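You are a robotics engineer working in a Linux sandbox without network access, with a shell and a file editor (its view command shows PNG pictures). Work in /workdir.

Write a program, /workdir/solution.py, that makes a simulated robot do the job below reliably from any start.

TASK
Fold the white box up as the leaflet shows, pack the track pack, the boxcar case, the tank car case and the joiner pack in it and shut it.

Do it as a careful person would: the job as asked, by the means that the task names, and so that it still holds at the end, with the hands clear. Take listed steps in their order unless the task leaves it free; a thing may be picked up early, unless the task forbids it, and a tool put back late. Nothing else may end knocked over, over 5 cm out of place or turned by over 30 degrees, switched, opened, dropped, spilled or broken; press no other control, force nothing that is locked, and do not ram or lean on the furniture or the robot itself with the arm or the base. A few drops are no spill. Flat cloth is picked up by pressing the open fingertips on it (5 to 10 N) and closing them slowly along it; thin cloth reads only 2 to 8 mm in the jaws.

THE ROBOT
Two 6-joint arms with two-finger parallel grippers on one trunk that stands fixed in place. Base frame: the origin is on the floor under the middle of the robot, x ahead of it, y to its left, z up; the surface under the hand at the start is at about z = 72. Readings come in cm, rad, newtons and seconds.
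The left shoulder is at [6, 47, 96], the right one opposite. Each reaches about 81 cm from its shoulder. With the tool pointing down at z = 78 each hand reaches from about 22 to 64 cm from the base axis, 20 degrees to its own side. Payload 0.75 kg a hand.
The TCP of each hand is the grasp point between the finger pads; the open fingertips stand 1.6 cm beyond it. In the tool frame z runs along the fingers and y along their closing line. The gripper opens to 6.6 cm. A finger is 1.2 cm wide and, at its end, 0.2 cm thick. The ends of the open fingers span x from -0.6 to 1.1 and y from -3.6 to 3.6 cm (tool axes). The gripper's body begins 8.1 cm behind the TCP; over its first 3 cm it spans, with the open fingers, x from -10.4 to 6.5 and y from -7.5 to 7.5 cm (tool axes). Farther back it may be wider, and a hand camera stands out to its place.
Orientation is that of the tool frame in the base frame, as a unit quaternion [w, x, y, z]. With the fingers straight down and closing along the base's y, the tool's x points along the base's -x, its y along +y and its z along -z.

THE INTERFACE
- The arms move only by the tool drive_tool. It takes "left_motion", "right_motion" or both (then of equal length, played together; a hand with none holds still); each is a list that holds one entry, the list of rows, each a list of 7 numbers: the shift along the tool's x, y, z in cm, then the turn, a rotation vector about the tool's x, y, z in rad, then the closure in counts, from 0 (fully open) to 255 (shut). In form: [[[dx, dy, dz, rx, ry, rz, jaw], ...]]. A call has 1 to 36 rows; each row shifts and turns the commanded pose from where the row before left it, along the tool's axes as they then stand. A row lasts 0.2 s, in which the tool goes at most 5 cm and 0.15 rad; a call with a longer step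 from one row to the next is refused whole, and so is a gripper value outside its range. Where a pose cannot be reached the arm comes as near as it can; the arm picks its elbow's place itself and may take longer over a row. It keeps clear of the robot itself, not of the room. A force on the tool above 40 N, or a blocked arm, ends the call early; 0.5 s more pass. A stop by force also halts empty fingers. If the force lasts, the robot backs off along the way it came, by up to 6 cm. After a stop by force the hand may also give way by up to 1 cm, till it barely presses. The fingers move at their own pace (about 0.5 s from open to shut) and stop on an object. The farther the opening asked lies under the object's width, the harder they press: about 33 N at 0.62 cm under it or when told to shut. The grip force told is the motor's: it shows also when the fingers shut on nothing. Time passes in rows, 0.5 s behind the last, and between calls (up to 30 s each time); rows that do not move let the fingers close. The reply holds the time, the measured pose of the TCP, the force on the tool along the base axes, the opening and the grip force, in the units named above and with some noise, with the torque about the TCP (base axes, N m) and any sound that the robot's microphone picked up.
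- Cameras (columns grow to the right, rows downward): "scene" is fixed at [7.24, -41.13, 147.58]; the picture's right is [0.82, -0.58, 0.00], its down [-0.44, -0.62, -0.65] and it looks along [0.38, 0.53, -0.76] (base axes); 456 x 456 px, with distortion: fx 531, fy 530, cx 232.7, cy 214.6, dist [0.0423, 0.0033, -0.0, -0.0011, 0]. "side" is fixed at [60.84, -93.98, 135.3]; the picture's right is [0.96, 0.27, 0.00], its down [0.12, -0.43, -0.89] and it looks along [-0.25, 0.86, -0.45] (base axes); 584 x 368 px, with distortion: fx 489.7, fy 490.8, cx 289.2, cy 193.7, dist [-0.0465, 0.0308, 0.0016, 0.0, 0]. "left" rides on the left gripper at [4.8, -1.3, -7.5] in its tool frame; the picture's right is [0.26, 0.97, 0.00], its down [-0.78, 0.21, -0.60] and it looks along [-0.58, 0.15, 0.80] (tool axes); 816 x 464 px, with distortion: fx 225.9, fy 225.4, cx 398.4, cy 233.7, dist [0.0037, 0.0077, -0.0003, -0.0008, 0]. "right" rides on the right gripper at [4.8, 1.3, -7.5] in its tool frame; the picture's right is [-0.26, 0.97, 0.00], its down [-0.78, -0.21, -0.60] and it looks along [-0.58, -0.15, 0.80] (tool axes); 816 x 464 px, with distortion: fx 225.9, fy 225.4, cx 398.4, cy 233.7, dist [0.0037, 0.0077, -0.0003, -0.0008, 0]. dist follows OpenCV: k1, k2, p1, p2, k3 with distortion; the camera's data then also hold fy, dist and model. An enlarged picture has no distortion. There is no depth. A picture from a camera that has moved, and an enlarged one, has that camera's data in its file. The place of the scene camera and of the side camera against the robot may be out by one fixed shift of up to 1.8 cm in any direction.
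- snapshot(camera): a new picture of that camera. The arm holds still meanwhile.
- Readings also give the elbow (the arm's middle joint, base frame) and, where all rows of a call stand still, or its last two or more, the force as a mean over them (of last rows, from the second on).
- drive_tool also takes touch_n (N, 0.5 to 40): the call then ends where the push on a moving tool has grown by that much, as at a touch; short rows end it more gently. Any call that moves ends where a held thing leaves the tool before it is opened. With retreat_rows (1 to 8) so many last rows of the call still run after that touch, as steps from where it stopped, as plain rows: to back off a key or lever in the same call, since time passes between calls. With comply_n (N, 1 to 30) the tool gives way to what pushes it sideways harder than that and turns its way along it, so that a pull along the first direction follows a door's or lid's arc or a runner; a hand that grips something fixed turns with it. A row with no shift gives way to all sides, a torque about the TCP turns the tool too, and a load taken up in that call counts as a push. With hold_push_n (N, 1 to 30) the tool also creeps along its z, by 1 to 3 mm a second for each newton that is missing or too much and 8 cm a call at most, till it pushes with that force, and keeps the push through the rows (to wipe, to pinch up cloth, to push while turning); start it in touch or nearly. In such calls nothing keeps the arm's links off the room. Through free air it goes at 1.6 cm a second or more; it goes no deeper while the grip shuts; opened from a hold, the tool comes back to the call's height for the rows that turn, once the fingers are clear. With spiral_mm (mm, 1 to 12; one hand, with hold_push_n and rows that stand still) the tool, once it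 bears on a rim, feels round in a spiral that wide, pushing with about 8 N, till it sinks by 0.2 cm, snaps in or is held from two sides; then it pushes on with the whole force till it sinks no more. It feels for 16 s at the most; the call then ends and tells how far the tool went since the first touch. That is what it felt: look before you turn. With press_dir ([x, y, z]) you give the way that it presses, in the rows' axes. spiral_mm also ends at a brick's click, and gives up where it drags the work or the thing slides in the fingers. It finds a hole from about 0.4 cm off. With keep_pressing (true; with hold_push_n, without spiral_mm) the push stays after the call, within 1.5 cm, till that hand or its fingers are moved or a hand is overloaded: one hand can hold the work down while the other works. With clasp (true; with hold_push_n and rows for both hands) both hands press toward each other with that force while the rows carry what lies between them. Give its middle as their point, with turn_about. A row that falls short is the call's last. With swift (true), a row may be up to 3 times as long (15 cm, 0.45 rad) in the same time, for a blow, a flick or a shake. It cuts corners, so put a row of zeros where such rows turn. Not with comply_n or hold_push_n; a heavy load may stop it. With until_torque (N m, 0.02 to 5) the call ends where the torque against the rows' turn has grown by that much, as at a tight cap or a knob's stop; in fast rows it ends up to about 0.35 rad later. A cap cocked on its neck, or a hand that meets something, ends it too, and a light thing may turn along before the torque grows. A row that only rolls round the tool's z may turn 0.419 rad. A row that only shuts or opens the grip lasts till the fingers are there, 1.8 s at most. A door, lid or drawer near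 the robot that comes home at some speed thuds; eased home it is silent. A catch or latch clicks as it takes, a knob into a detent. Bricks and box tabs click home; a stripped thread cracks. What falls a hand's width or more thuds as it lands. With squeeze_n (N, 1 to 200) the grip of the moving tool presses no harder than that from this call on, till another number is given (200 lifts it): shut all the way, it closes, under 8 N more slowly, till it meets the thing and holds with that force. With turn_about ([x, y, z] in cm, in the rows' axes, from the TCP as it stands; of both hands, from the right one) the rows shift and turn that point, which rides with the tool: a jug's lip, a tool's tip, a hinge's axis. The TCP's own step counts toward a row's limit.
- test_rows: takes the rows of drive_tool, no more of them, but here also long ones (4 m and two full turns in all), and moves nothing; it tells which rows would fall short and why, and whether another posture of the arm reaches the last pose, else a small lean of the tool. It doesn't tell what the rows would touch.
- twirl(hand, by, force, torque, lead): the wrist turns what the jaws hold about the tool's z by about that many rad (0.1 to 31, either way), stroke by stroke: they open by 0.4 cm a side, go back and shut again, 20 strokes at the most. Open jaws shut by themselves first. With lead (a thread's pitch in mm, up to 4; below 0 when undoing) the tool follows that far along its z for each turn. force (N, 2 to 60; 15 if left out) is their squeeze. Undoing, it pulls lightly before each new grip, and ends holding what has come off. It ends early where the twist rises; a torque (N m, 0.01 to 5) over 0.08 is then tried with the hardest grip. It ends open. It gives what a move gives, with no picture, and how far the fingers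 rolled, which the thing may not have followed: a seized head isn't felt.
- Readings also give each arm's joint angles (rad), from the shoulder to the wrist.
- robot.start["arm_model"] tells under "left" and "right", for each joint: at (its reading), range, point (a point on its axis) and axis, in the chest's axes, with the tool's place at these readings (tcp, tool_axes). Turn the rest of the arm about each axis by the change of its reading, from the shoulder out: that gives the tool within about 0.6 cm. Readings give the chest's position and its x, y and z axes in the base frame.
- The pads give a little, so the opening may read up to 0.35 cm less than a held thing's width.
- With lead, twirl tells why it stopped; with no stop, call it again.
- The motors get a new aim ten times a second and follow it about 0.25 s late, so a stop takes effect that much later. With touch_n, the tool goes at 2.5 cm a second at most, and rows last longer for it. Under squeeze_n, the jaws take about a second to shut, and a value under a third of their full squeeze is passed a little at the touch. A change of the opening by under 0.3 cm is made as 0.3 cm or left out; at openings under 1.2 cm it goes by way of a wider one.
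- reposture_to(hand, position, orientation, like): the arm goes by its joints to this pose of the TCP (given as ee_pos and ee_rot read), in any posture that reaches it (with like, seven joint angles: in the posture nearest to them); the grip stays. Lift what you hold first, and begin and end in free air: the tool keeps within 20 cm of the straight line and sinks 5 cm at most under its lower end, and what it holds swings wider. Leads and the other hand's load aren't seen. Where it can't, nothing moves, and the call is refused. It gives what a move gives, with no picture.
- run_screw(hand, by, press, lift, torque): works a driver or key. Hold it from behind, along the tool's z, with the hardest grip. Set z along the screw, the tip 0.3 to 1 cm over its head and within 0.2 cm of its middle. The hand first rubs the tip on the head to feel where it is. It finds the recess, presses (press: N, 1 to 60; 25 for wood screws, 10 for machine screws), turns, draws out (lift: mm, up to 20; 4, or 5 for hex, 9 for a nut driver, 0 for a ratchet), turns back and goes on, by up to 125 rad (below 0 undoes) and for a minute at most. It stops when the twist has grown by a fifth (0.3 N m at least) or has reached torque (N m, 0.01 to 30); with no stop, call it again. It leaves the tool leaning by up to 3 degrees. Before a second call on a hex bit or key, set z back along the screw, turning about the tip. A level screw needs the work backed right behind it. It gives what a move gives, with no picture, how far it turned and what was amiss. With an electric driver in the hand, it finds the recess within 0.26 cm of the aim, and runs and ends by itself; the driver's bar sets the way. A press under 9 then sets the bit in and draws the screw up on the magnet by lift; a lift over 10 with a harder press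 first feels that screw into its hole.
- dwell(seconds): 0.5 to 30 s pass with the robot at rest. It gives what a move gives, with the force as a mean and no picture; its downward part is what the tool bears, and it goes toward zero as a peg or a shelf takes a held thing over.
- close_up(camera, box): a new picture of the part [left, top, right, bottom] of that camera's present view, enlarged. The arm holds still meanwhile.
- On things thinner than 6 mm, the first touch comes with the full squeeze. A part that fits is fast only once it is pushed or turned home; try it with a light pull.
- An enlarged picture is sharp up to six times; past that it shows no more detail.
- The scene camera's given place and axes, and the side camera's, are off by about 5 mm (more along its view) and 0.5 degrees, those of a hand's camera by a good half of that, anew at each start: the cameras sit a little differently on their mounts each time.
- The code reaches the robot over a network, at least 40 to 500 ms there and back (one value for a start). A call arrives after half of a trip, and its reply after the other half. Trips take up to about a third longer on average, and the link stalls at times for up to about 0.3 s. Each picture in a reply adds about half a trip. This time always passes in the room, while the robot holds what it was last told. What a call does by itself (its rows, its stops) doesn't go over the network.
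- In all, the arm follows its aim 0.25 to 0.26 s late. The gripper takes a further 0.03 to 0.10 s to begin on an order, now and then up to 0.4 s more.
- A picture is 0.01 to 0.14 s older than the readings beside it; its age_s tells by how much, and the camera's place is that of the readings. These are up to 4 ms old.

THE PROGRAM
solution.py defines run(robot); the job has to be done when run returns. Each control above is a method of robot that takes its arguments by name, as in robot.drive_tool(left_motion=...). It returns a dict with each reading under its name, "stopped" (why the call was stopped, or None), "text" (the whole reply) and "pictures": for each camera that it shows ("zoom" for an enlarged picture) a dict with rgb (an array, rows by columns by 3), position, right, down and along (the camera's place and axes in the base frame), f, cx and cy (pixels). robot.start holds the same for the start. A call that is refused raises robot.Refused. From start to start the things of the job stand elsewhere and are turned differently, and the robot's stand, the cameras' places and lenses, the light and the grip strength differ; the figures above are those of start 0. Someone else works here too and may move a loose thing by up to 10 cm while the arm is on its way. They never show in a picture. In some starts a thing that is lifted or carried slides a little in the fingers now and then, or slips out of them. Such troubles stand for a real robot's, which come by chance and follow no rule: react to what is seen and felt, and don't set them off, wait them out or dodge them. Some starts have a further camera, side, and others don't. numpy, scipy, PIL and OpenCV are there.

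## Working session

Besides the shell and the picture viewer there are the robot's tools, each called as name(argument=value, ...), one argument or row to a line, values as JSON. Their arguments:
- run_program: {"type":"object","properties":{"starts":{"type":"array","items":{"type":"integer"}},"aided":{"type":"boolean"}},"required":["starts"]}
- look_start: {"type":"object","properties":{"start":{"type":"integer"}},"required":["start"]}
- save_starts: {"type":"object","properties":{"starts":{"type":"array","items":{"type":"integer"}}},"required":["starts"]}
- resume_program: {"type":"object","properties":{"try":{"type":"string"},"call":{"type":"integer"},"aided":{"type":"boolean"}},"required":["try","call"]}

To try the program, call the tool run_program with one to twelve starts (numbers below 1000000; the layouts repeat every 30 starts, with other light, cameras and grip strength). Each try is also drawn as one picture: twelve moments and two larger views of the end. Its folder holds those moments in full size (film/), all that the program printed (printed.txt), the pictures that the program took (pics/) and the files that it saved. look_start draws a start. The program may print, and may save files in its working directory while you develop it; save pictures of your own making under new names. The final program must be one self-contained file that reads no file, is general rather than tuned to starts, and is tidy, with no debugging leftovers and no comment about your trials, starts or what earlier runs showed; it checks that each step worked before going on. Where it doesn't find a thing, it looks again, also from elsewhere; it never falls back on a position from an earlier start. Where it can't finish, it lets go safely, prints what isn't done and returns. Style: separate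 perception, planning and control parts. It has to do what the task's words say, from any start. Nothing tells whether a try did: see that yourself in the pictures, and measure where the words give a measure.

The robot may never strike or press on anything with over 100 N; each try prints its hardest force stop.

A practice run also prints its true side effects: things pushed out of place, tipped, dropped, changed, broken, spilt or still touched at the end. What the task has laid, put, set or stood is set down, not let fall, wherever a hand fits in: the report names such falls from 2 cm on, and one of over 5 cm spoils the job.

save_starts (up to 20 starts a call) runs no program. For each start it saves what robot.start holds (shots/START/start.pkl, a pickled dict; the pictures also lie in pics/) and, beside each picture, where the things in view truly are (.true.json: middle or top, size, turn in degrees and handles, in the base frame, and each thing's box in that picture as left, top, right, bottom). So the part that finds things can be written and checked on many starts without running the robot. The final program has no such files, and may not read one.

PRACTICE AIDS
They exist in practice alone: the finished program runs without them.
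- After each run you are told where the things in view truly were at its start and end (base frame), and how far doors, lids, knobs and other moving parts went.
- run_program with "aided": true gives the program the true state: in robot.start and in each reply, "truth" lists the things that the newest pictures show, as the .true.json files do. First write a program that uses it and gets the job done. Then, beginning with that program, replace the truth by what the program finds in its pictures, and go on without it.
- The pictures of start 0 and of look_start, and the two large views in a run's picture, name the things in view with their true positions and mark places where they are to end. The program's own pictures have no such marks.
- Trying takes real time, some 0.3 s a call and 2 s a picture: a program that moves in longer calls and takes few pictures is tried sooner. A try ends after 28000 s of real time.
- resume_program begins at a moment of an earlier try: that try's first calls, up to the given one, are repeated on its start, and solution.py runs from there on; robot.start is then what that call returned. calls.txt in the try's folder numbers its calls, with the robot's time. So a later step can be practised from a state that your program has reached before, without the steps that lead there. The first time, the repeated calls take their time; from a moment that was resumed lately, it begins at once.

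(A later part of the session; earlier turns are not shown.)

run_program(
  starts=[76,21,24,26,20,82,77,74,89,71],
  aided=true,
)

```text
start 76: the program ran to its end; ended at 581 s after 239 calls; force stops 0; side effects: swap boxcar on the floor; swap tanker on the floor; swap tanker was dropped, not set down; swap boxcar was dropped, not set down; boxcar case was let fall 63 cm into its place; tank car case was let fall 68 cm into its place; picture: runs/067_start76/film.png
truly, at the start (base frame, cm): white box middle [47.1, 30.4, 72.1], turned -1.0 degrees; track pack middle [55.5, -6.3, 73.5], turned -88.0 degrees; white box inside top [47.1, 30.6, 72.2], turned -1.0 degrees; boxcar case middle [41.5, -6.3, 73.6], turned -87.0 degrees; tank car case middle [48.5, -6.3, 73.6], turned -94.0 degrees; joiner pack middle [62.5, -6.2, 73.6], turned -96.0 degrees; white box left side middle [35.4, 30.7, 72.1], turned to 0.0 degrees (shut 90.0, open 0.0); packing board middle [52.0, -6.3, 72.3], turned -90.0 degrees; white box left front ear middle [35.2, 19.6, 72.1], turned to -0.0 degrees (shut 90.0, open 0.0); white box front wall middle [46.8, 19.4, 72.1], turned to -0.0 degrees (shut 90.0, open 0.0); white box left back ear middle [35.7, 41.7, 72.1], turned to 0.0 degrees (shut 90.0, open 0.0); white box back wall middle [47.3, 41.5, 72.1], turned to -0.0 degrees (shut 90.0, open 0.0); white box wall top middle [46.8, 16.5, 72.1], turned to -0.0 degrees (shut 90.0, open 0.0); white box inner wall middle [46.7, 13.7, 72.1], turned to -0.0 degrees (shut 90.0, open 0.0); white box right side middle [58.8, 30.2, 72.1], turned to 0.0 degrees (shut 90.0, open 0.0); white box right front ear middle [58.5, 19.0, 72.1], turned to -0.0 degrees (shut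 90.0, open 0.0)
truly, at the end (base frame, cm): white box middle [46.6, 29.7, 72.1], turned -2.0 degrees; track pack middle [45.1, 5.0, 72.9], turned -156.0 degrees; white box inside top [46.7, 29.8, 72.2], turned -2.0 degrees; boxcar case middle [40.4, -34.3, 1.0], turned 1.0 degrees; tank car case middle [40.2, -40.3, 1.9], turned 0.0 degrees; joiner pack middle [43.1, 12.0, 73.2], turned -7.0 degrees; packing board middle [52.1, -6.3, 72.3], turned -90.0 degrees; white box left front ear middle [34.7, 18.9, 72.1], turned to 0.1 degrees (shut 90.0, open 0.0); white box inner wall middle [46.2, 13.0, 72.1], turned to 0.0 degrees (shut 90.0, open 0.0)
truly, parts that move: white box left side turns from 90 (shut) to 0 (open) degrees: 0 at the start, 0 to 0 on the way, 0 at the end; white box left front ear turns from 90 (shut) to 0 (open) degrees: -0 at the start, -0 to 0.1 on the way, 0.1 at the end; white box front wall turns from 90 (shut) to 0 (open) degrees: -0 at the start, -0.5 to -0 on the way, -0 at the end; white box left back ear turns from 90 (shut) to 0 (open) degrees: 0 at the start, 0 to 0.1 on the way, 0.1 at the end; white box back wall turns from 90 (shut) to 0 (open) degrees: -0 at the start, -0 to -0 on the way, -0 at the end; white box wall top turns from 90 (shut) to 0 (open) degrees: -0 at the start, -0.1 to 0.1 on the way, -0 at the end; white box inner wall turns from 90 (shut) to 0 (open) degrees: -0 at the start, -0 to 0.3 on the way, 0 at the end; white box right side turns from 90 (shut) to 0 (open) degrees: 0 at the start, 0 to 0 on the way, 0 at the end
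Trying to trials: the boxcar case is not in the jaws
Trying to trials: the boxcar case is not in the jaws
Trying to trials: the tank car case is not to be seen
CRASH

start 21: the program ran to its end; ended at 643 s after 192 calls; force stops 0; side effects: none; picture: runs/067_start21/film.png
truly, at the start (base frame, cm): white box middle [45.4, 22.8, 72.1], turned -23.0 degrees; track pack middle [45.6, -8.9, 73.5], turned 118.0 degrees; white box inside top [45.5, 22.9, 72.2], turned -23.0 degrees; boxcar case middle [58.2, -2.8, 73.6], turned 119.0 degrees; tank car case middle [51.9, -5.9, 73.6], turned 112.0 degrees; joiner pack middle [39.4, -12.0, 73.6], turned 110.0 degrees; white box left side middle [34.7, 27.4, 72.1], turned to 0.0 degrees (shut 90.0, open 0.0); white box front wall middle [41.1, 12.6, 72.1], turned to -0.0 degrees (shut 90.0, open 0.0); white box back wall middle [49.8, 33.0, 72.1], turned to -0.0 degrees (shut 90.0, open 0.0); white box left front ear middle [30.3, 17.1, 72.1], turned to -0.0 degrees (shut 90.0, open 0.0); white box wall top middle [40.0, 10.0, 72.1], turned to -0.0 degrees (shut 90.0, open 0.0); white box left back ear middle [39.0, 37.5, 72.1], turned to 0.0 degrees (shut 90.0, open 0.0); white box right side middle [56.2, 18.2, 72.1], turned to 0.0 degrees (shut 90.0, open 0.0); white box inner wall middle [38.9, 7.4, 72.1], turned to -0.0 degrees (shut 90.0, open 0.0); packing board middle [48.8, -7.4, 72.3], turned 116.0 degrees; white box right front ear middle [51.8, 8.0, 72.1], turned to -0.0 degrees (shut 90.0, open 0.0)
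truly, at the end (base frame, cm): white box middle [45.5, 22.8, 72.1], turned -23.0 degrees; track pack middle [45.6, -8.9, 73.5], turned 118.0 degrees; white box inside top [45.5, 22.9, 72.2], turned -23.0 degrees; boxcar case middle [52.5, 7.3, 73.2], turned 179.0 degrees; tank car case middle [51.8, -6.0, 73.6], turned 113.0 degrees; joiner pack middle [39.4, -12.0, 73.6], turned 110.0 degrees; white box right front ear middle [51.8, 8.0, 72.1], turned to 0.0 degrees (shut 90.0, open 0.0); white box front wall middle [41.1, 12.6, 72.1], turned to -0.0 degrees (shut 90.0, open 0.0); white box wall top middle [40.0, 10.0, 72.1], turned to 0.0 degrees (shut 90.0, open 0.0); white box inner wall middle [38.9, 7.4, 72.1], turned to 0.0 degrees (shut 90.0, open 0.0); white box right side middle [56.2, 18.2, 72.1], turned to -0.0 degrees (shut 90.0, open 0.0); packing board middle [48.8, -7.4, 72.3], turned 116.0 degrees; white box left front ear middle [30.3, 17.1, 72.1], turned to 0.0 degrees (shut 90.0, open 0.0); white box right back ear middle [60.5, 28.4, 72.1], turned to -0.0 degrees (shut 90.0, open 0.0); white box left side middle [34.7, 27.4, 72.1], turned to 0.0 degrees (shut 90.0, open 0.0); white box back wall middle [49.8, 33.0, 72.1], turned to -0.0 degrees (shut 90.0, open 0.0)
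truly, parts that move: white box left side turns from 90 (shut) to 0 (open) degrees: 0 at the start, 0 to 0 on the way, 0 at the end; white box front wall turns from 90 (shut) to 0 (open) degrees: -0 at the start, -0 to -0 on the way, -0 at the end; white box back wall turns from 90 (shut) to 0 (open) degrees: -0 at the start, -0 to -0 on the way, -0 at the end; white box left front ear turns from 90 (shut) to 0 (open) degrees: -0 at the start, -0 to -0 on the way, 0 at the end; white box wall top turns from 90 (shut) to 0 (open) degrees: -0 at the start, -0 to -0 on the way, 0 at the end; white box left back ear turns from 90 (shut) to 0 (open) degrees: 0 at the start, 0 to 0 on the way, -0 at the end; white box right side turns from 90 (shut) to 0 (open) degrees: 0 at the start, -0.1 to 0 on the way, -0 at the end; white box inner wall turns from 90 (shut) to 0 (open) degrees: -0 at the start, -0 to -0 on the way, 0 at the end
Trying to trials: the left hand finds no way to [ 30. -29.  12.]
Trying to trials: the left hand finds no way to [ 30. -29.  12.]
Trying to trials: the left hand finds no way to [ 30. -29.  12.]
CRASH

start 24: the program ran to its end; ended at 637 s after 293 calls; force stops 0; side effects: none; picture: runs/067_start24/film.png
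truly, at the start (base frame, cm): white box middle [42.0, 7.1, 72.1], turned 14.0 degrees; track pack middle [50.9, -25.9, 73.5], turned 99.0 degrees; white box inside top [42.0, 7.2, 72.2], turned 14.0 degrees; boxcar case middle [64.8, -24.1, 73.6], turned 100.0 degrees; tank car case middle [57.9, -25.0, 73.6], turned 93.0 degrees; joiner pack middle [44.0, -26.9, 73.6], turned 91.0 degrees; white box left side middle [30.6, 4.4, 72.1], turned to 0.0 degrees (shut 90.0, open 0.0); white box left front ear middle [33.2, -6.5, 72.1], turned to -0.0 degrees (shut 90.0, open 0.0); white box front wall middle [44.6, -3.7, 72.1], turned to -0.0 degrees (shut 90.0, open 0.0); white box left back ear middle [28.1, 15.1, 72.1], turned to 0.0 degrees (shut 90.0, open 0.0); white box wall top middle [45.2, -6.4, 72.1], turned to -0.0 degrees (shut 90.0, open 0.0); white box back wall middle [39.4, 17.9, 72.1], turned to -0.0 degrees (shut 90.0, open 0.0); white box inner wall middle [45.9, -9.1, 72.1], turned to -0.0 degrees (shut 90.0, open 0.0); white box right side middle [53.4, 9.8, 72.1], turned to 0.0 degrees (shut 90.0, open 0.0); packing board middle [54.4, -25.5, 72.3], turned 97.0 degrees; white box right front ear middle [55.9, -1.0, 72.1], turned to -0.0 degrees (shut 90.0, open 0.0)
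truly, at the end (base frame, cm): white box middle [42.0, 7.0, 72.1], turned 13.0 degrees; track pack middle [50.9, -25.9, 73.5], turned 99.0 degrees; white box inside top [41.9, 7.1, 72.2], turned 13.0 degrees; boxcar case middle [27.9, -23.3, 73.0], turned 166.0 degrees; tank car case middle [27.8, -28.9, 73.0], turned 179.0 degrees; joiner pack middle [44.0, -26.9, 73.6], turned 91.0 degrees; white box lid flap middle [34.5, 38.1, 72.1], turned to -0.0 degrees (shut 90.0, open 0.0); white box lid middle [36.9, 28.1, 72.1], turned to -0.0 degrees (shut 90.0, open 0.0); white box left lid wing middle [26.3, 26.0, 72.1], turned to 0.0 degrees (shut 90.0, open 0.0); white box right lid wing middle [47.3, 31.0, 72.1], turned to 0.0 degrees (shut 90.0, open 0.0); packing board middle [54.4, -25.5, 72.3], turned 97.0 degrees; white box left front ear middle [33.2, -6.6, 72.1], turned to 0.0 degrees (shut 90.0, open 0.0); white box back wall middle [39.4, 17.7, 72.1], turned to 0.0 degrees (shut 90.0, open 0.0); white box left back ear middle [28.0, 14.9, 72.1], turned to 0.0 degrees (shut 90.0, open 0.0); white box inner wall middle [45.8, -9.3, 72.1], turned to 0.1 degrees (shut 90.0, open 0.0); white box wall top middle [45.2, -6.6, 72.1], turned to -0.0 degrees (shut 90.0, open 0.0)
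truly, parts that move: white box left side turns from 90 (shut) to 0 (open) degrees: 0 at the start, 0 to 0 on the way, 0 at the end; white box left front ear turns from 90 (shut) to 0 (open) degrees: -0 at the start, -0 to -0 on the way, 0 at the end; white box front wall turns from 90 (shut) to 0 (open) degrees: -0 at the start, -0 to -0 on the way, -0 at the end; white box left back ear turns from 90 (shut) to 0 (open) degrees: 0 at the start, 0 to 0 on the way, 0 at the end; white box wall top turns from 90 (shut) to 0 (open) degrees: -0 at the start, -0 to -0 on the way, -0 at the end; white box back wall turns from 90 (shut) to 0 (open) degrees: -0 at the start, -0 to -0 on the way, 0 at the end; white box inner wall turns from 90 (shut) to 0 (open) degrees: -0 at the start, -0 to 0.1 on the way, 0.1 at the end; white box right side turns from 90 (shut) to 0 (open) degrees: 0 at the start, 0 to 0 on the way, 0 at the end
Trying to trials: the tank car case has moved
Trying to trials: the tank car case has moved
undone []

start 26: the program ran to its end; ended at 500 s after 166 calls; force stops 0; side effects: none; picture: runs/067_start26/film.png
truly, at the start (base frame, cm): white box middle [40.8, 16.3, 72.1], turned 17.0 degrees; track pack middle [51.2, -24.0, 73.5], turned 107.0 degrees; white box inside top [40.8, 16.4, 72.2], turned 17.0 degrees; boxcar case middle [64.8, -20.4, 73.6], turned 108.0 degrees; tank car case middle [58.0, -22.2, 73.6], turned 101.0 degrees; joiner pack middle [44.4, -25.8, 73.6], turned 99.0 degrees; white box front wall middle [44.1, 5.7, 72.1], turned to -0.0 degrees (shut 90.0, open 0.0); white box wall top middle [44.9, 3.0, 72.1], turned to -0.0 degrees (shut 90.0, open 0.0); white box left side middle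 [29.6, 12.8, 72.1], turned to 0.0 degrees (shut 90.0, open 0.0); white box left front ear middle [33.0, 2.2, 72.1], turned to -0.0 degrees (shut 90.0, open 0.0); white box inner wall middle [45.7, 0.3, 72.1], turned to 0.0 degrees (shut 90.0, open 0.0); white box right side middle [52.0, 19.8, 72.1], turned to -0.0 degrees (shut 90.0, open 0.0); white box right front ear middle [55.3, 9.1, 72.1], turned to -0.0 degrees (shut 90.0, open 0.0); white box back wall middle [37.6, 26.9, 72.1], turned to -0.0 degrees (shut 90.0, open 0.0); packing board middle [54.6, -23.1, 72.3], turned 105.0 degrees; white box left back ear middle [26.4, 23.4, 72.1], turned to 0.0 degrees (shut 90.0, open 0.0)
truly, at the end (base frame, cm): white box middle [40.8, 16.3, 72.1], turned 17.0 degrees; track pack middle [51.2, -24.0, 73.5], turned 107.0 degrees; white box inside top [40.8, 16.4, 72.2], turned 17.0 degrees; boxcar case middle [29.3, -28.6, 73.0], turned 1.0 degrees; tank car case middle [29.2, -33.8, 73.0], turned 180.0 degrees; joiner pack middle [44.4, -25.8, 73.6], turned 99.0 degrees; white box lid flap middle [31.4, 46.9, 72.1], turned to -0.0 degrees (shut 90.0, open 0.0); packing board middle [54.6, -23.1, 72.3], turned 105.0 degrees; white box lid middle [34.4, 37.1, 72.1], turned to 0.0 degrees (shut 90.0, open 0.0); white box left lid wing middle [24.0, 34.3, 72.1], turned to 0.0 degrees (shut 90.0, open 0.0); white box right lid wing middle [44.6, 40.6, 72.1], turned to -0.0 degrees (shut 90.0, open 0.0); white box back wall middle [37.6, 26.9, 72.1], turned to -0.0 degrees (shut 90.0, open 0.0); white box left back ear middle [26.4, 23.4, 72.1], turned to 0.0 degrees (shut 90.0, open 0.0); white box left front ear middle [32.9, 2.2, 72.1], turned to 0.0 degrees (shut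 90.0, open 0.0); white box right back ear middle [48.7, 30.3, 72.1], turned to 0.0 degrees (shut 90.0, open 0.0); white box inner wall middle [45.7, 0.3, 72.1], turned to -0.0 degrees (shut 90.0, open 0.0)
truly, parts that move: white box front wall turns from 90 (shut) to 0 (open) degrees: -0 at the start, -0 to -0 on the way, 0 at the end; white box wall top turns from 90 (shut) to 0 (open) degrees: -0 at the start, -0 to -0 on the way, -0 at the end; white box left side turns from 90 (shut) to 0 (open) degrees: 0 at the start, 0 to 0 on the way, 0 at the end; white box left front ear turns from 90 (shut) to 0 (open) degrees: -0 at the start, -0 to -0 on the way, 0 at the end; white box inner wall turns from 90 (shut) to 0 (open) degrees: 0 at the start, 0 to 0 on the way, -0 at the end; white box right side turns from 90 (shut) to 0 (open) degrees: -0 at the start, -0 to -0 on the way, -0 at the end; white box right front ear turns from 90 (shut) to 0 (open) degrees: -0 at the start, -0 to -0 on the way, 0 at the end; white box back wall turns from 90 (shut) to 0 (open) degrees: -0 at the start, -0 to -0 on the way, -0 at the end
Trying to trials: the tank car case is no longer where it was
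Trying to trials: the tank car case is no longer where it was
Trying to trials: the tank car case is no longer where it was
CRASH

start 20: the program ran to its end; ended at 805 s after 267 calls; force stops 0; side effects: swap boxcar on the floor; swap tanker on the floor; swap boxcar was dropped, not set down; swap tanker was dropped, not set down; tank car case was let fall 68 cm into its place; picture: runs/067_start20/film.png
truly, at the start (base frame, cm): white box middle [50.6, 23.8, 72.1], turned 6.0 degrees; track pack middle [49.8, -6.3, 73.5], turned 72.0 degrees; white box inside top [50.6, 24.0, 72.2], turned 6.0 degrees; boxcar case middle [63.0, -11.1, 73.6], turned 73.0 degrees; tank car case middle [56.4, -8.7, 73.6], turned 66.0 degrees; joiner pack middle [43.3, -3.8, 73.6], turned 64.0 degrees; white box left side middle [39.0, 22.6, 72.1], turned to 0.0 degrees (shut 90.0, open 0.0); packing board middle [53.1, -7.5, 72.3], turned 70.0 degrees; white box left front ear middle [40.2, 11.5, 72.1], turned to -0.0 degrees (shut 90.0, open 0.0); white box left back ear middle [37.9, 33.6, 72.1], turned to 0.0 degrees (shut 90.0, open 0.0); white box inner wall middle [52.4, 7.2, 72.1], turned to -0.0 degrees (shut 90.0, open 0.0); white box front wall middle [51.8, 12.8, 72.1], turned to -0.0 degrees (shut 90.0, open 0.0); white box back wall middle [49.5, 34.9, 72.1], turned to -0.0 degrees (shut 90.0, open 0.0); white box wall top middle [52.1, 10.0, 72.1], turned to -0.0 degrees (shut 90.0, open 0.0); white box left lid wing middle [37.6, 44.7, 72.1], turned to 0.0 degrees (shut 90.0, open 0.0); white box right side middle [62.3, 25.1, 72.1], turned to 0.0 degrees (shut 90.0, open 0.0)
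truly, at the end (base frame, cm): white box middle [50.8, 23.8, 72.1], turned 6.0 degrees; track pack middle [50.1, -7.7, 73.5], turned 74.0 degrees; white box inside top [50.8, 23.9, 72.2], turned 6.0 degrees; boxcar case middle [34.4, -46.7, 1.0], turned 179.0 degrees; tank car case middle [34.7, -41.7, 1.0], turned -180.0 degrees; joiner pack middle [43.4, -5.5, 73.6], turned 66.0 degrees; packing board middle [53.4, -8.8, 72.3], turned 72.0 degrees; white box inner wall middle [52.6, 7.1, 72.1], turned to 0.1 degrees (shut 90.0, open 0.0); white box wall top middle [52.3, 9.9, 72.1], turned to -0.1 degrees (shut 90.0, open 0.0); white box left front ear middle [40.4, 11.4, 72.1], turned to 0.0 degrees (shut 90.0, open 0.0); white box front wall middle [52.0, 12.7, 72.1], turned to 0.0 degrees (shut 90.0, open 0.0); white box right front ear middle [63.6, 13.9, 72.1], turned to -0.0 degrees (shut 90.0, open 0.0); white box left side middle [39.2, 22.5, 72.1], turned to 0.0 degrees (shut 90.0, open 0.0); white box right side middle [62.4, 25.0, 72.1], turned to 0.0 degrees (shut 90.0, open 0.0)
truly, parts that move: white box left side turns from 90 (shut) to 0 (open) degrees: 0 at the start, 0 to 0 on the way, 0 at the end; white box left front ear turns from 90 (shut) to 0 (open) degrees: -0 at the start, -0 to -0 on the way, 0 at the end; white box left back ear turns from 90 (shut) to 0 (open) degrees: 0 at the start, 0 to 0 on the way, 0 at the end; white box inner wall turns from 90 (shut) to 0 (open) degrees: -0 at the start, -0 to 0.2 on the way, 0.1 at the end; white box front wall turns from 90 (shut) to 0 (open) degrees: -0 at the start, -0 to -0 on the way, 0 at the end; white box back wall turns from 90 (shut) to 0 (open) degrees: -0 at the start, -0 to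 -0 on the way, -0 at the end; white box wall top turns from 90 (shut) to 0 (open) degrees: -0 at the start, -0.1 to -0 on the way, -0.1 at the end; white box left lid wing turns from 90 (shut) to 0 (open) degrees: 0 at the start, 0 to 0 on the way, 0 at the end
Trying to make room: the board did not give way
Trying to trials: the tank car case is not to be seen
Trying to trials: the tank car case is not to be seen
Trying to trials: the tank car case is not to be seen
CRASH

start 82: the program ran to its end; ended at 784 s after 271 calls; force stops 0; side effects: swap boxcar on the floor; swap tanker on the floor; swap boxcar was dropped, not set down; swap tanker was dropped, not set down; boxcar case was let fall 66 cm into its place; tank car case was let fall 70 cm into its place; picture: runs/067_start82/film.png
truly, at the start (base frame, cm): white box middle [48.7, 25.7, 72.1], turned 20.0 degrees; track pack middle [55.2, -9.5, 73.5], turned -106.0 degrees; white box inside top [48.7, 25.8, 72.2], turned 20.0 degrees; boxcar case middle [41.9, -5.1, 73.6], turned -105.0 degrees; tank car case middle [48.5, -7.3, 73.6], turned -112.0 degrees; joiner pack middle [61.8, -11.7, 73.6], turned -114.0 degrees; white box left side middle [37.7, 21.6, 72.1], turned to 0.0 degrees (shut 90.0, open 0.0); white box left back ear middle [33.9, 31.9, 72.1], turned to 0.0 degrees (shut 90.0, open 0.0); white box back wall middle [44.9, 36.0, 72.1], turned to -0.0 degrees (shut 90.0, open 0.0); white box left front ear middle [41.7, 11.2, 72.1], turned to -0.0 degrees (shut 90.0, open 0.0); white box front wall middle [52.6, 15.3, 72.1], turned to -0.0 degrees (shut 90.0, open 0.0); white box wall top middle [53.6, 12.6, 72.1], turned to 0.0 degrees (shut 90.0,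 open 0.0); white box right side middle [59.7, 29.8, 72.1], turned to -0.0 degrees (shut 90.0, open 0.0); white box inner wall middle [54.6, 10.0, 72.1], turned to 0.0 degrees (shut 90.0, open 0.0); white box left lid wing middle [30.9, 42.6, 72.1], turned to 0.0 degrees (shut 90.0, open 0.0); white box right back ear middle [55.8, 40.1, 72.1], turned to 0.0 degrees (shut 90.0, open 0.0)
truly, at the end (base frame, cm): white box middle [48.7, 25.7, 72.1], turned 20.0 degrees; track pack middle [54.8, -10.8, 73.5], turned -102.0 degrees; white box inside top [48.7, 25.8, 72.2], turned 20.0 degrees; boxcar case middle [40.0, -35.5, 1.0], turned -1.0 degrees; tank car case middle [39.9, -35.8, 3.1], turned 1.0 degrees; joiner pack middle [61.7, -12.4, 73.6], turned -110.0 degrees; white box left front ear middle [41.7, 11.2, 72.1], turned to -0.0 degrees (shut 90.0, open 0.0); packing board middle [51.5, -10.0, 72.3], turned -104.0 degrees
truly, parts that move: white box left side turns from 90 (shut) to 0 (open) degrees: 0 at the start, 0 to 0 on the way, 0 at the end; white box left back ear turns from 90 (shut) to 0 (open) degrees: 0 at the start, 0 to 0 on the way, 0 at the end; white box back wall turns from 90 (shut) to 0 (open) degrees: -0 at the start, -0 to -0 on the way, -0 at the end; white box left front ear turns from 90 (shut) to 0 (open) degrees: -0 at the start, -0 to -0 on the way, -0 at the end; white box front wall turns from 90 (shut) to 0 (open) degrees: -0 at the start, -0 to -0 on the way, -0 at the end; white box wall top turns from 90 (shut) to 0 (open) degrees: 0 at the start, 0 to 0 on the way, 0 at the end; white box right side turns from 90 (shut) to 0 (open) degrees: -0 at the start, -0 to -0 on the way, -0 at the end; white box inner wall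 turns from 90 (shut) to 0 (open) degrees: 0 at the start, 0 to 0 on the way, 0 at the end
Trying to make room: the board did not give way
Trying to trials: the tank car case is not to be seen
Trying to trials: the tank car case is not to be seen
Trying to trials: the tank car case is not to be seen
CRASH

start 77: the program ran to its end; ended at 558 s after 191 calls; force stops 0; side effects: swap boxcar on the floor; swap tanker on the floor; swap tanker was dropped, not set down; swap boxcar was dropped, not set down; boxcar case was let fall 63 cm into its place; tank car case was let fall 69 cm into its place; picture: runs/067_start77/film.png
truly, at the start (base frame, cm): white box middle [48.5, 27.7, 72.1], turned 4.0 degrees; track pack middle [52.8, -4.8, 73.5], turned 9.0 degrees; white box inside top [48.5, 27.8, 72.2], turned 4.0 degrees; boxcar case middle [54.6, -18.7, 73.6], turned 10.0 degrees; tank car case middle [53.7, -11.7, 73.6], turned 3.0 degrees; joiner pack middle [51.8, 2.2, 73.6], turned 1.0 degrees; white box left side middle [36.8, 26.9, 72.1], turned to -0.0 degrees (shut 90.0, open 0.0); white box left front ear middle [37.7, 15.7, 72.1], turned to -0.0 degrees (shut 90.0, open 0.0); white box front wall middle [49.3, 16.6, 72.1], turned to -0.0 degrees (shut 90.0, open 0.0); white box wall top middle [49.5, 13.8, 72.1], turned to -0.0 degrees (shut 90.0, open 0.0); white box inner wall middle [49.7, 11.0, 72.1], turned to 0.0 degrees (shut 90.0, open 0.0); packing board middle [53.2, -8.3, 72.3], turned 7.0 degrees; white box left back ear middle [36.1, 37.8, 72.1], turned to 0.0 degrees (shut 90.0, open 0.0); white box back wall middle [47.7, 38.7, 72.1], turned to -0.0 degrees (shut 90.0, open 0.0); white box right side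 middle [60.2, 28.5, 72.1], turned to -0.0 degrees (shut 90.0, open 0.0); white box right front ear middle [61.0, 17.4, 72.1], turned to -0.0 degrees (shut 90.0, open 0.0)
truly, at the end (base frame, cm): white box middle [48.5, 27.7, 72.1], turned 4.0 degrees; track pack middle [52.8, -4.8, 73.5], turned 9.0 degrees; white box inside top [48.5, 27.8, 72.2], turned 4.0 degrees; boxcar case middle [34.5, -34.9, 1.0], turned -1.0 degrees; tank car case middle [34.5, -39.7, 1.0], turned 179.0 degrees; joiner pack middle [51.8, 2.2, 73.6], turned 1.0 degrees; packing board middle [53.2, -8.3, 72.3], turned 7.0 degrees; white box inner wall middle [49.7, 11.0, 72.1], turned to 0.0 degrees (shut 90.0, open 0.0); white box wall top middle [49.5, 13.8, 72.1], turned to -0.0 degrees (shut 90.0, open 0.0); white box front wall middle [49.3, 16.6, 72.1], turned to -0.0 degrees (shut 90.0, open 0.0); white box left front ear middle [37.7, 15.7, 72.1], turned to -0.0 degrees (shut 90.0, open 0.0); white box right front ear middle [61.0, 17.4, 72.1], turned to -0.0 degrees (shut 90.0, open 0.0); white box left side middle [36.8, 26.9, 72.1], turned to -0.0 degrees (shut 90.0, open 0.0)
truly, parts that move: white box left side turns from 90 (shut) to 0 (open) degrees: -0 at the start, -0 to -0 on the way, -0 at the end; white box left front ear turns from 90 (shut) to 0 (open) degrees: -0 at the start, -0 to -0 on the way, -0 at the end; white box front wall turns from 90 (shut) to 0 (open) degrees: -0 at the start, -0 to -0 on the way, -0 at the end; white box wall top turns from 90 (shut) to 0 (open) degrees: -0 at the start, -0 to -0 on the way, -0 at the end; white box inner wall turns from 90 (shut) to 0 (open) degrees: 0 at the start, 0 to 0 on the way, 0 at the end; white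 box left back ear turns from 90 (shut) to 0 (open) degrees: 0 at the start, 0 to 0 on the way, 0 at the end; white box back wall turns from 90 (shut) to 0 (open) degrees: -0 at the start, -0 to -0 on the way, -0 at the end; white box right side turns from 90 (shut) to 0 (open) degrees: -0 at the start, -0 to -0 on the way, -0 at the end
Trying to trials: the tank car case has moved
Trying to trials: the tank car case is not to be seen
Trying to trials: the tank car case is not to be seen
CRASH

start 74: the program ran to its end; ended at 806 s after 295 calls; force stops 0; side effects: swap boxcar on the floor; swap tanker on the floor; swap tanker was dropped, not set down; swap boxcar was dropped, not set down; boxcar case was let fall 64 cm into its place; tank car case was let fall 66 cm into its place; picture: runs/067_start74/film.png
truly, at the start (base frame, cm): white box middle [31.1, 34.9, 72.1], turned -16.0 degrees; track pack middle [41.6, -2.2, 73.5], turned 73.0 degrees; white box inside top [31.2, 35.0, 72.2], turned -16.0 degrees; boxcar case middle [54.9, -6.8, 73.6], turned 74.0 degrees; tank car case middle [48.2, -4.5, 73.6], turned 67.0 degrees; joiner pack middle [35.0, 0.1, 73.6], turned 65.0 degrees; packing board middle [44.9, -3.4, 72.3], turned 71.0 degrees; white box right front ear middle [39.3, 21.0, 72.1], turned to -0.0 degrees (shut 90.0, open 0.0); white box front wall middle [28.1, 24.2, 72.1], turned to -0.0 degrees (shut 90.0, open 0.0); white box wall top middle [27.4, 21.5, 72.1], turned to -0.0 degrees (shut 90.0, open 0.0); white box inner wall middle [26.6, 18.8, 72.1], turned to -0.0 degrees (shut 90.0, open 0.0); white box right side middle [42.4, 31.7, 72.1], turned to 0.0 degrees (shut 90.0, open 0.0); white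 box left front ear middle [16.9, 27.3, 72.1], turned to -0.0 degrees (shut 90.0, open 0.0); white box left side middle [19.9, 38.1, 72.1], turned to -0.0 degrees (shut 90.0, open 0.0); white box right back ear middle [45.3, 42.3, 72.1], turned to 0.0 degrees (shut 90.0, open 0.0); white box back wall middle [34.1, 45.6, 72.1], turned to -0.0 degrees (shut 90.0, open 0.0)
truly, at the end (base frame, cm): white box middle [31.1, 34.9, 72.1], turned -16.0 degrees; track pack middle [41.2, -3.7, 73.5], turned 76.0 degrees; white box inside top [31.2, 35.0, 72.2], turned -16.0 degrees; boxcar case middle [28.3, -24.1, 1.0], turned -178.0 degrees; tank car case middle [28.9, -28.9, 1.0], turned -180.0 degrees; joiner pack middle [34.5, -1.7, 73.6], turned 68.0 degrees; packing board middle [44.5, -4.7, 72.3], turned 74.0 degrees
truly, parts that move: white box right front ear turns from 90 (shut) to 0 (open) degrees: -0 at the start, -0 to -0 on the way, -0 at the end; white box front wall turns from 90 (shut) to 0 (open) degrees: -0 at the start, -0 to -0 on the way, -0 at the end; white box wall top turns from 90 (shut) to 0 (open) degrees: -0 at the start, -0 to -0 on the way, -0 at the end; white box inner wall turns from 90 (shut) to 0 (open) degrees: -0 at the start, -0 to -0 on the way, -0 at the end; white box right side turns from 90 (shut) to 0 (open) degrees: 0 at the start, 0 to 0 on the way, 0 at the end; white box left front ear turns from 90 (shut) to 0 (open) degrees: -0 at the start, -0 to -0 on the way, -0 at the end; white box left side turns from 90 (shut) to 0 (open) degrees: -0 at the start, -0 to -0 on the way, -0 at the end; white box right back ear turns from 90 (shut) to 0 (open) degrees: 0 at the start, 0 to 0 on the way, 0 at the end
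Trying to make room: the board did not give way
Trying to make room: the board did not give way
Trying to trials: the tank car case is not to be seen
Trying to trials: the tank car case is not to be seen
Trying to trials: the tank car case is not to be seen
CRASH

start 89: the program ran to its end; ended at 653 s after 230 calls; force stops 0; side effects: swap boxcar on the floor; swap tanker on the floor; swap boxcar was dropped, not set down; swap tanker was dropped, not set down; boxcar case was let fall 70 cm into its place; tank car case was let fall 69 cm into its place; picture: runs/067_start89/film.png
truly, at the start (base frame, cm): white box middle [42.8, 32.2, 72.1], turned 0.0 degrees; track pack middle [39.5, -4.2, 73.5], turned 49.0 degrees; white box inside top [42.8, 32.3, 72.2], turned 0.0 degrees; boxcar case middle [49.7, -13.7, 73.6], turned 50.0 degrees; tank car case middle [44.6, -9.0, 73.6], turned 43.0 degrees; joiner pack middle [34.4, 0.6, 73.6], turned 41.0 degrees; packing board middle [42.1, -6.6, 72.3], turned 47.0 degrees; white box left side middle [31.1, 32.3, 72.1], turned to -0.0 degrees (shut 90.0, open 0.0); white box front wall middle [42.8, 21.1, 72.1], turned to -0.0 degrees (shut 90.0, open 0.0); white box left front ear middle [31.1, 21.1, 72.1], turned to -0.0 degrees (shut 90.0, open 0.0); white box wall top middle [42.7, 18.3, 72.1], turned to -0.0 degrees (shut 90.0, open 0.0); white box inner wall middle [42.7, 15.5, 72.1], turned to 0.0 degrees (shut 90.0, open 0.0); white box back wall middle [42.9, 43.3, 72.1], turned to -0.0 degrees (shut 90.0, open 0.0); white box left back ear middle [31.3, 43.3, 72.1], turned to 0.0 degrees (shut 90.0, open 0.0); white box right side middle [54.6, 32.1, 72.1], turned to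 -0.0 degrees (shut 90.0, open 0.0); white box right front ear middle [54.4, 20.9, 72.1], turned to -0.0 degrees (shut 90.0, open 0.0)
truly, at the end (base frame, cm): white box middle [42.8, 32.2, 72.1], turned 0.0 degrees; track pack middle [38.5, -6.5, 73.5], turned 55.0 degrees; white box inside top [42.8, 32.3, 72.2], turned 0.0 degrees; boxcar case middle [28.6, -29.1, 1.0], turned -1.0 degrees; tank car case middle [25.2, -38.5, 1.0], turned -103.0 degrees; joiner pack middle [33.0, -2.2, 73.6], turned 46.0 degrees; packing board middle [41.3, -8.7, 72.3], turned 53.0 degrees; white box inner wall middle [42.7, 15.5, 72.1], turned to 0.0 degrees (shut 90.0, open 0.0); white box wall top middle [42.7, 18.3, 72.1], turned to -0.0 degrees (shut 90.0, open 0.0); white box front wall middle [42.8, 21.1, 72.1], turned to -0.0 degrees (shut 90.0, open 0.0); white box right front ear middle [54.4, 20.9, 72.1], turned to -0.0 degrees (shut 90.0, open 0.0); white box left front ear middle [31.1, 21.1, 72.1], turned to -0.0 degrees (shut 90.0, open 0.0)
truly, parts that move: white box left side turns from 90 (shut) to 0 (open) degrees: -0 at the start, -0 to -0 on the way, -0 at the end; white box front wall turns from 90 (shut) to 0 (open) degrees: -0 at the start, -0 to -0 on the way, -0 at the end; white box left front ear turns from 90 (shut) to 0 (open) degrees: -0 at the start, -0 to -0 on the way, -0 at the end; white box wall top turns from 90 (shut) to 0 (open) degrees: -0 at the start, -0 to -0 on the way, -0 at the end; white box inner wall turns from 90 (shut) to 0 (open) degrees: 0 at the start, 0 to 0 on the way, 0 at the end; white box back wall turns from 90 (shut) to 0 (open) degrees: -0 at the start, -0 to -0 on the way, -0 at the end; white box left back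 ear turns from 90 (shut) to 0 (open) degrees: 0 at the start, 0 to 0 on the way, 0 at the end; white box right side turns from 90 (shut) to 0 (open) degrees: -0 at the start, -0 to -0 on the way, -0 at the end
Trying to trials: the tank car case is not to be seen
Trying to trials: the tank car case is not to be seen
Trying to trials: the tank car case is not to be seen
CRASH

start 71: the program ran to its end; ended at 721 s after 240 calls; force stops 0; side effects: swap boxcar on the floor; swap tanker on the floor; swap boxcar was dropped, not set down; swap tanker was dropped, not set down; boxcar case was let fall 72 cm into its place; tank car case was let fall 69 cm into its place; picture: runs/067_start71/film.png
truly, at the start (base frame, cm): white box middle [37.3, 34.9, 72.1], turned 32.0 degrees; track pack middle [37.2, -4.4, 73.5], turned 117.0 degrees; white box inside top [37.2, 35.0, 72.2], turned 32.0 degrees; boxcar case middle [49.9, 1.6, 73.6], turned 118.0 degrees; tank car case middle [43.6, -1.4, 73.6], turned 111.0 degrees; joiner pack middle [30.9, -7.4, 73.6], turned 109.0 degrees; packing board middle [40.4, -2.9, 72.3], turned 115.0 degrees; white box right side middle [47.2, 41.2, 72.1], turned to -0.0 degrees (shut 90.0, open 0.0); white box right front ear middle [53.1, 31.7, 72.1], turned to -0.0 degrees (shut 90.0, open 0.0); white box front wall middle [43.2, 25.6, 72.1], turned to -0.0 degrees (shut 90.0, open 0.0); swap meet box leaflet middle [67.1, 40.5, 85.3], turned -87.0 degrees; white box wall top middle [44.7, 23.2, 72.1], turned to -0.0 degrees (shut 90.0, open 0.0); white box inner wall middle [46.2, 20.8, 72.1], turned to 0.0 degrees (shut 90.0, open 0.0); white box right back ear middle [41.3, 50.5, 72.1], turned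 to 0.0 degrees (shut 90.0, open 0.0); white box back wall middle [31.4, 44.3, 72.1], turned to -0.0 degrees (shut 90.0, open 0.0); white box left side middle [27.4, 28.7, 72.1], turned to 0.0 degrees (shut 90.0, open 0.0)
truly, at the end (base frame, cm): white box middle [37.3, 34.9, 72.1], turned 32.0 degrees; track pack middle [38.9, -7.2, 73.5], turned 118.0 degrees; white box inside top [37.2, 35.0, 72.2], turned 32.0 degrees; boxcar case middle [29.8, -25.9, 1.0], turned 89.0 degrees; tank car case middle [25.5, -25.7, 1.0], turned 88.0 degrees; joiner pack middle [32.7, -10.3, 73.6], turned 110.0 degrees; packing board middle [42.1, -5.7, 72.3], turned 117.0 degrees
truly, parts that move: white box right side turns from 90 (shut) to 0 (open) degrees: -0 at the start, -0 to -0 on the way, -0 at the end; white box right front ear turns from 90 (shut) to 0 (open) degrees: -0 at the start, -0 to -0 on the way, -0 at the end; white box front wall turns from 90 (shut) to 0 (open) degrees: -0 at the start, -0 to -0 on the way, -0 at the end; white box wall top turns from 90 (shut) to 0 (open) degrees: -0 at the start, -0 to -0 on the way, -0 at the end; white box inner wall turns from 90 (shut) to 0 (open) degrees: 0 at the start, 0 to 0 on the way, 0 at the end; white box right back ear turns from 90 (shut) to 0 (open) degrees: 0 at the start, 0 to 0 on the way, 0 at the end; white box back wall turns from 90 (shut) to 0 (open) degrees: -0 at the start, -0 to -0 on the way, -0 at the end; white box left side turns from 90 (shut) to 0 (open) degrees: 0 at the start, 0 to 0 on the way, 0 at the end
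Trying to trials: the tank car case is not to be seen
Trying to trials: the tank car case is not to be seen
Trying to trials: the tank car case is not to be seen
CRASH
```

```bash
cd /workdir; pkill -f 'while true'; sort -k3 -n -r /tmp/free.txt | grep Mem | head -2; cat /tmp/sp1.txt; grep -v "spot [tj][ro]" runs/067_start24/diag.txt | cut -c1-170 | tail -n +3; grep "   V\|TROUB\|carry\|RELAY" runs/067_start26/diag.txt | cut -c1-170
```

```text
Mem:            3984        3219         587          13         415         765
Mem:            3984        3205         599          13         416         779
LAYOUT 16
   RELAY tank  right -52 0 2.0 [ 49.  -6. -94.] [ 44.  -6. -72.] 0.6
   RELAY joine right -45 -15 0.1 [63. -6. 84.] [ 43.  -8. 219.] 0.6
Trying to fill: the joiner pack has moved
   RELAY joine right 45 15 0.1 [63. -6. 84.] [ 48.  -3. 197.] 0.6
True shut 0.1 [39. 12.  6.] {'trsto': 1, 'bosto': 1, 'tarel': 1, 'tasto': 1, 'jorel': 2, 'josto': 1} robot 404 cpu 102
LAYOUT 21
   RELAY joine right -45 0 2.1 [ 39. -12. -70.] [  40.  -10. -160.] 0.6
   RELAY tank  right -15 15 0.9 [ 52.  -6. -68.] [  43.   -8. -248.] 0.6
   RELAY boxca left -52 0 0.4 [ 58.  -3. -61.] [ 55.  12. -83.] 0.0
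True shut 2.0 [39. 10. 11.] {'trsto': 1, 'jorel': 1, 'josto': 1, 'tarel': 1, 'tasto': 1, 'borel': 1, 'bosto': 1} robot 405 cpu 159
LAYOUT 24
True shut 1.8 [ 40.   2. -11.] {'trsto': 1, 'tasto': 1, 'josto': 1, 'bosto': 1} robot 213 cpu 88
LAYOUT 26
   RELAY joine right 30 0 1.7 [ 44. -26. -81.] [  34.   -6. -171.] 0.0
True shut 2.5 [34.  8.  3.] {'trsto': 1, 'tasto': 1, 'jorel': 1, 'josto': 1, 'bosto': 1} robot 261 cpu 60
LAYOUT 19
   RELAY joine right -30 0 2.2 [ 34. -16. -69.] [  34.  -12. -159.] 0.6
True shut 2.0 [33.  9. -2.] {'trsto': 1, 'tasto': 1, 'bosto': 1, 'jorel': 1, 'josto': 1} robot 252 cpu 224
LAYOUT 20
True shut 1.7 [31. 12. -2.] {'trsto': 1, 'tasto': 1, 'josto': 1, 'bosto': 1} robot 208 cpu 59
LAYOUT 22
   RELAY tank  right 30 0 1.9 [48. -7. 68.] [ 44.  -4. 113.] 0.6
   RELAY joine right -30 0 0.7 [ 62. -12.  64.] [48. -4. 42.] 0.6
   RELAY track right 30 0 2.0 [55. -9. 74.] [ 46.  -6. 119.] 0.6
True shut 0.6 [41. 14. 17.] {'bosto': 1, 'tarel': 1, 'tasto': 1, 'jorel': 1, 'josto': 1, 'trrel': 1, 'trsto': 1} robot 410 cpu 121
LAYOUT 12
   RELAY joine right -30 0 1.4 [50. -3. -8.] [48. -4. 37.] 0.6
   RELAY tank  right -30 0 2.2 [ 49. -17.  -6.] [ 37.  -6. -51.] 0.0
True shut 1.7 [35. 10. 10.] {'trsto': 1, 'bosto': 1, 'jorel': 1, 'josto': 1, 'tarel': 1, 'tasto': 1} robot 335 cpu 88
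LAYOUT 17
   RELAY tank  right 15 0 1.8 [ 54. -12.   3.] [42. -6. 93.] 0.0
   RELAY track right 45 0 1.6 [53. -5.  9.] [37. -6. 99.] 0.0
   RELAY boxca right 15 0 2.3 [ 55. -19.  10.] [ 40.  -9. -57.] 0.0
True shut 0.6 [41. 13. 15.] {'tarel': 1, 'tasto': 1, 'trrel': 1, 'trsto': 1, 'josto': 1, 'borel': 1, 'bosto': 1} robot 451 cpu 136
#61 t256 == make room 
#61 t256 == hard 
#65 t295 spot boxca  2 0.88 0.6  [ 65.5 -23.9 -77.5] err [0.2 0.  2.8] z [72.6, 74.7] tilt 0
#65 t295 spot tank   2 1.00 0.6  [ 58.6 -24.7 -85.5] err [0.2 0.1 1.8] z [72.6, 74.7] tilt 0
#65 t295 hard boxcar case 0.40832636809530676 [ 65.48 -23.91 -77.5 ]
#65 t295 RELAY boxcar case right 15 -15 0.4 [ 46.   -3.  -77.5] 0.0
#67 t307 spot boxca  1 0.91 0.6  [ 65.5 -23.7 -79.1] err [0.3 0.2 1.2] z [72.6, 74.7] tilt 0
#71 t311 spot boxca  1 0.94 0.6  [ 65.5 -23.6 -82.1] err [ 0.2  0.3 -1.8] z [72.6, 74.7] tilt 0
#81 t325 inhand boxca 0.55 seen [ 0.25 -0.18] true [-0.18 -0.28] yaw 105 105 tilt 15 [78.1, 81.3] 7.9
#91 t340 spot boxca  2 0.97 0  [ 45.8  -3.3 -80. ] err [ 0.1  0.  -0.7] z [72.2, 74.3] tilt 0
#91 t340 == trials 
#91 t340 virtual [ 28. -29.  90.]
#95 t349 carry boxcar case right 30 0 2.0 2.0 [0. 0.]
#97 t355 spot boxca  1 1.00 0  [ 45.8  -3.3 -78.3] err [0.1 0.  0.9] z [72.2, 74.3] tilt 0
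#101 t358 spot boxca  1 0.96 0  [ 45.8  -3.3 -79.8] err [ 0.   0.  -0.6] z [72.2, 74.3] tilt 0
#113 t378 inhand boxca 0.32 seen [ 0.27 -0.35] true [0.28 0.16] yaw 2 0 tilt 2 [78.6, 81.0] 8.0
#123 t394 carry tank car case right 15 0 1.9 1.9 [-4.42  0.09]
#125 t399 spot tank   1 0.99 0.6  [ 58.6 -24.6 -88.4] err [ 0.2  0.2 -1.1] z [72.6, 74.7] tilt 0
#129 t402 spot tank   1 0.93 0.6  [ 58.6 -24.7 -84.7] err [0.2 0.1 2.5] z [72.6, 74.7] tilt 0
#140 t425 inhand tank  0.24 seen [ 2.24 -1.84] true [0.21 0.17] yaw 90 178 tilt 1 [78.8, 81.0] 7.9
#144 t430    V2 down w 3.71 f 21.4 A [ 0.33  0.09 89.75] B [-4.17  0.01 87.75]
#145 t432    V2 open w 4.41 f 0.1 A [ 1.23  0.08 85.75] B [-4.17  0.01 87.75]
#146 t434    V2 away w 4.41 f 0.0 A [ 1.23  0.08 85.75] B [-4.17  0.01 87.75]
#150 t440 carry tank car case right 15 0 2.3 2.3 [-3.52  0.08]
#152 t444 spot tank   1 0.56 0.16  [-4.3 -2. ] err [ 2.  -0.2  1.5] z [72.0, 74.1] tilt 0
#152 t444 TROUBLE Trouble('the tank car case has moved') ['<lambda>:2618', 'trials:2616', 'carry:2590', 'carry:2547', 'carry:2291', 'pick_up:2254', 'sight:2248']
#153 t446 == trials 1
#157 t452 carry tank car case right 15 0 2.3 2.3 [-3.52  0.08]
#159 t457 spot tank   1 0.72 0.16  [-4.4 -0.3] err [ 0.3 -0.2 -1.5] z [72.0, 74.1] tilt 0
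#163 t461 spot tank   1 0.43 0.16  [-4.3 -0.2] err [ 0.2 -0.2  2.5] z [72.0, 74.1] tilt 0
#172 t471 inhand tank  0.24 seen [0.19 0.31] true [0.21 0.31] yaw 178 178 tilt 0 [78.7, 80.8] 8.0
#176 t476    V3 down w 3.71 f 22.1 A [ 1.23  0.08 85.75] B [-3.17  0.2  88.75]
#177 t477    V3 relax w 3.71 f 21.8 A [ 1.33  0.08 85.75] B [-3.07  0.2  88.75]
#178 t479    V3 a w 4.09 f 0.0 A [ 2.13  0.08 86.75] B [-3.07  0.2  88.75]
#179 t480    V3 open w 4.41 f 0.0 A [ 2.13  0.08 86.75] B [-3.07  0.2  88.75]
#180 t481    V3 away w 4.41 f 0.1 A [ 2.13  0.08 86.75] B [-3.07  0.2  88.75]
#184 t487 carry tank car case right 15 0 2.3 2.3 [-2.62  0.08]
#186 t491 spot tank   1 0.56 0.16  [-3.2 -1.7] err [ 1.9 -0.2 -0.1] z [72.0, 74.1] tilt 0
#186 t491 TROUBLE Trouble('the tank car case has moved') ['<lambda>:2618', 'trials:2616', 'carry:2590', 'carry:2547', 'carry:2291', 'pick_up:2254', 'sight:2248']
#187 t494 == trials 2
#191 t500 carry tank car case right 15 0 2.3 2.3 [-2.62  0.08]
#193 t505 spot tank   1 0.67 0.16  [-3.2  0.1] err [ 0.1 -0.1 -2.4] z [72.0, 74.1] tilt 0
#197 t508 spot tank   1 0.46 0.16  [-3.3 -0. ] err [ 0.2 -0.2  3.1] z [72.0, 74.1] tilt 0
#206 t519 inhand tank  0.21 seen [-0.92  0.21] true [0.25 0.12] yaw 178 178 tilt 0 [78.9, 81.1] 8.0
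#210 t524    V4 down w 3.71 f 21.8 A [ 2.13  0.08 86.75] B [-2.37  0.1  87.75]
#211 t525    V4 relax w 3.78 f 4.1 A [ 2.13  0.08 86.75] B [-2.37  0.1  88.75]
#212 t527    V4 open w 4.48 f 0.0 A [ 2.93  0.18 84.75] B [-2.37  0.1  88.75]
#213 t529    V4 away w 4.48 f 0.1 A [ 2.93  0.18 84.75] B [-2.37  0.1  88.75]
#217 t535 carry tank car case right 0 0 2.4 2.4 [-1.82  0.18]
#219 t538 spot tank   1 0.62 0.16  [-2.5 -0.1] err [ 0.2 -0.2 -3.4] z [72.0, 74.1] tilt 0
#223 t542 spot tank   1 0.95 0.16  [-2.4 -0. ] err [ 0.1 -0.1 -1.4] z [72.0, 74.1] tilt 0
#232 t552 inhand tank  0.36 seen [0.19 0.11] true [0.27 0.08] yaw 0 0 tilt 0 [79.0, 81.2] 8.1
#236 t557    V5 down w 3.71 f 21.8 A [ 2.93  0.18 84.75] B [-1.57  0.1  90.75]
#237 t558    V5 open w 4.09 f 0.1 A [ 3.93 -0.03 79.75] B [-1.57  0.1  90.75]
#238 t560    V5 away w 4.09 f 0.1 A [ 3.93 -0.03 79.75] B [-1.57  0.1  90.75]
#242 t565 carry tank car case right 0 0 2.5 2.5 [-0.82 -0.03]
#244 t570 spot tank   1 0.84 0.16  [-1.7 -0. ] err [ 0.1 -0.2 -1.7] z [72.0, 74.1] tilt 0
#248 t574 spot tank   1 0.63 0.16  [-1.6 -0.1] err [ 0.2 -0.1 -0.7] z [72.0, 74.1] tilt 0
#256 t583 inhand tank  0.33 seen [-0.02  0.11] true [0.21 0.22] yaw 2 0 tilt 0 [79.0, 81.2] 7.9
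#260 t588    V6 down w 3.71 f 21.3 A [ 4.03 -0.03 81.75] B [-0.67  0.39 89.75]
#261 t590    V6 relax w 3.74 f 9.8 A [ 4.03 -0.03 81.75] B [-0.67  0.39 89.75]
#262 t591    V6 a w 3.78 f 1.5 A [ 4.83 -0.13 77.75] B [-0.67  0.39 89.75]
#263 t593    V6 b w 4.09 f 0.1 A [ 4.83 -0.13 77.75] B [-0.67  0.39 89.75]
#264 t594    V6 open w 4.48 f 0.0 A [ 4.83 -0.13 77.75] B [-0.67  0.39 89.75]
#265 t596    V6 away w 4.48 f 0.2 A [ 4.83 -0.13 77.75] B [-0.67  0.39 89.75]
#269 t603 carry tank car case right 0 0 2.5 2.5 [ 0.08 -0.13]
#271 t608 spot tank   1 0.74 0.16  [-0.8  0.2] err [ 0.2 -0.1 -1.6] z [72.0, 74.1] tilt 0
#275 t611 spot tank   1 0.86 0.16  [-0.8  0.2] err [ 0.2 -0.1  0.7] z [72.0, 74.1] tilt 0
#286 t623 inhand tank  0.32 seen [0.19 0.41] true [0.24 0.15] yaw 0 179 tilt 1 [79.0, 81.2] 8.1
#289 t628    V1 down w 3.71 f 21.9 A [ 4.93 -0.13 79.75] B [ 0.53 -0.11 88.75]
#290 t630    V1 open w 4.38 f 0.1 A [ 6.03 -0.34 75.75] B [ 0.43 -0.21 88.75]
#291 t632    V1 away w 4.38 f 0.1 A [ 6.03 -0.34 75.75] B [ 0.43 -0.21 88.75]
#293 t637 END []
#59 t265 RELAY boxcar case right 0 -22 0.2 [  46.    -4.5 -230.3] 0.0
#89 t337 carry boxcar case right 0 -8 1.7 1.7 [0. 0.]
#117 t402 carry tank car case right 15 0 1.6 1.6 [-4.61 -0.  ]
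#139 t445    V4 down w 3.70 f 22.7 A [ 0.14 -0.   90.  ] B [-4.66 -0.   90.  ]
#140 t447    V4 relax w 3.77 f 3.8 A [ 0.14 -0.   90.  ] B [-4.66 -0.   90.  ]
#141 t450    V4 open w 4.37 f 0.0 A [ 0.54 -0.1  91.  ] B [-4.66 -0.   90.  ]
#142 t452    V4 away w 4.37 f 0.1 A [ 0.54 -0.1  91.  ] B [-4.66 -0.   90.  ]
#146 t461 carry tank car case right 15 0 2.3 2.3 [-4.21 -0.1 ]
#148 t466 TROUBLE Trouble('the tank car case is no longer where it was') ['<lambda>:2618', 'trials:2616', 'carry:2590', 'carry:2547', 'carry:2291', 'pick_up:2254', 'sight
#153 t475 carry tank car case right 15 0 2.3 2.3 [-4.21 -0.1 ]
#155 t481 TROUBLE Trouble('the tank car case is no longer where it was') ['<lambda>:2618', 'trials:2616', 'carry:2590', 'carry:2547', 'carry:2291', 'pick_up:2254', 'sight
#160 t490 carry tank car case right 15 0 2.3 2.3 [-4.21 -0.1 ]
#166 t500 TROUBLE Trouble('the tank car case is no longer where it was') ['<lambda>:2618', 'trials:2616', 'carry:2590', 'carry:2547', 'carry:2291', 'pick_up:2257', 'sight
```

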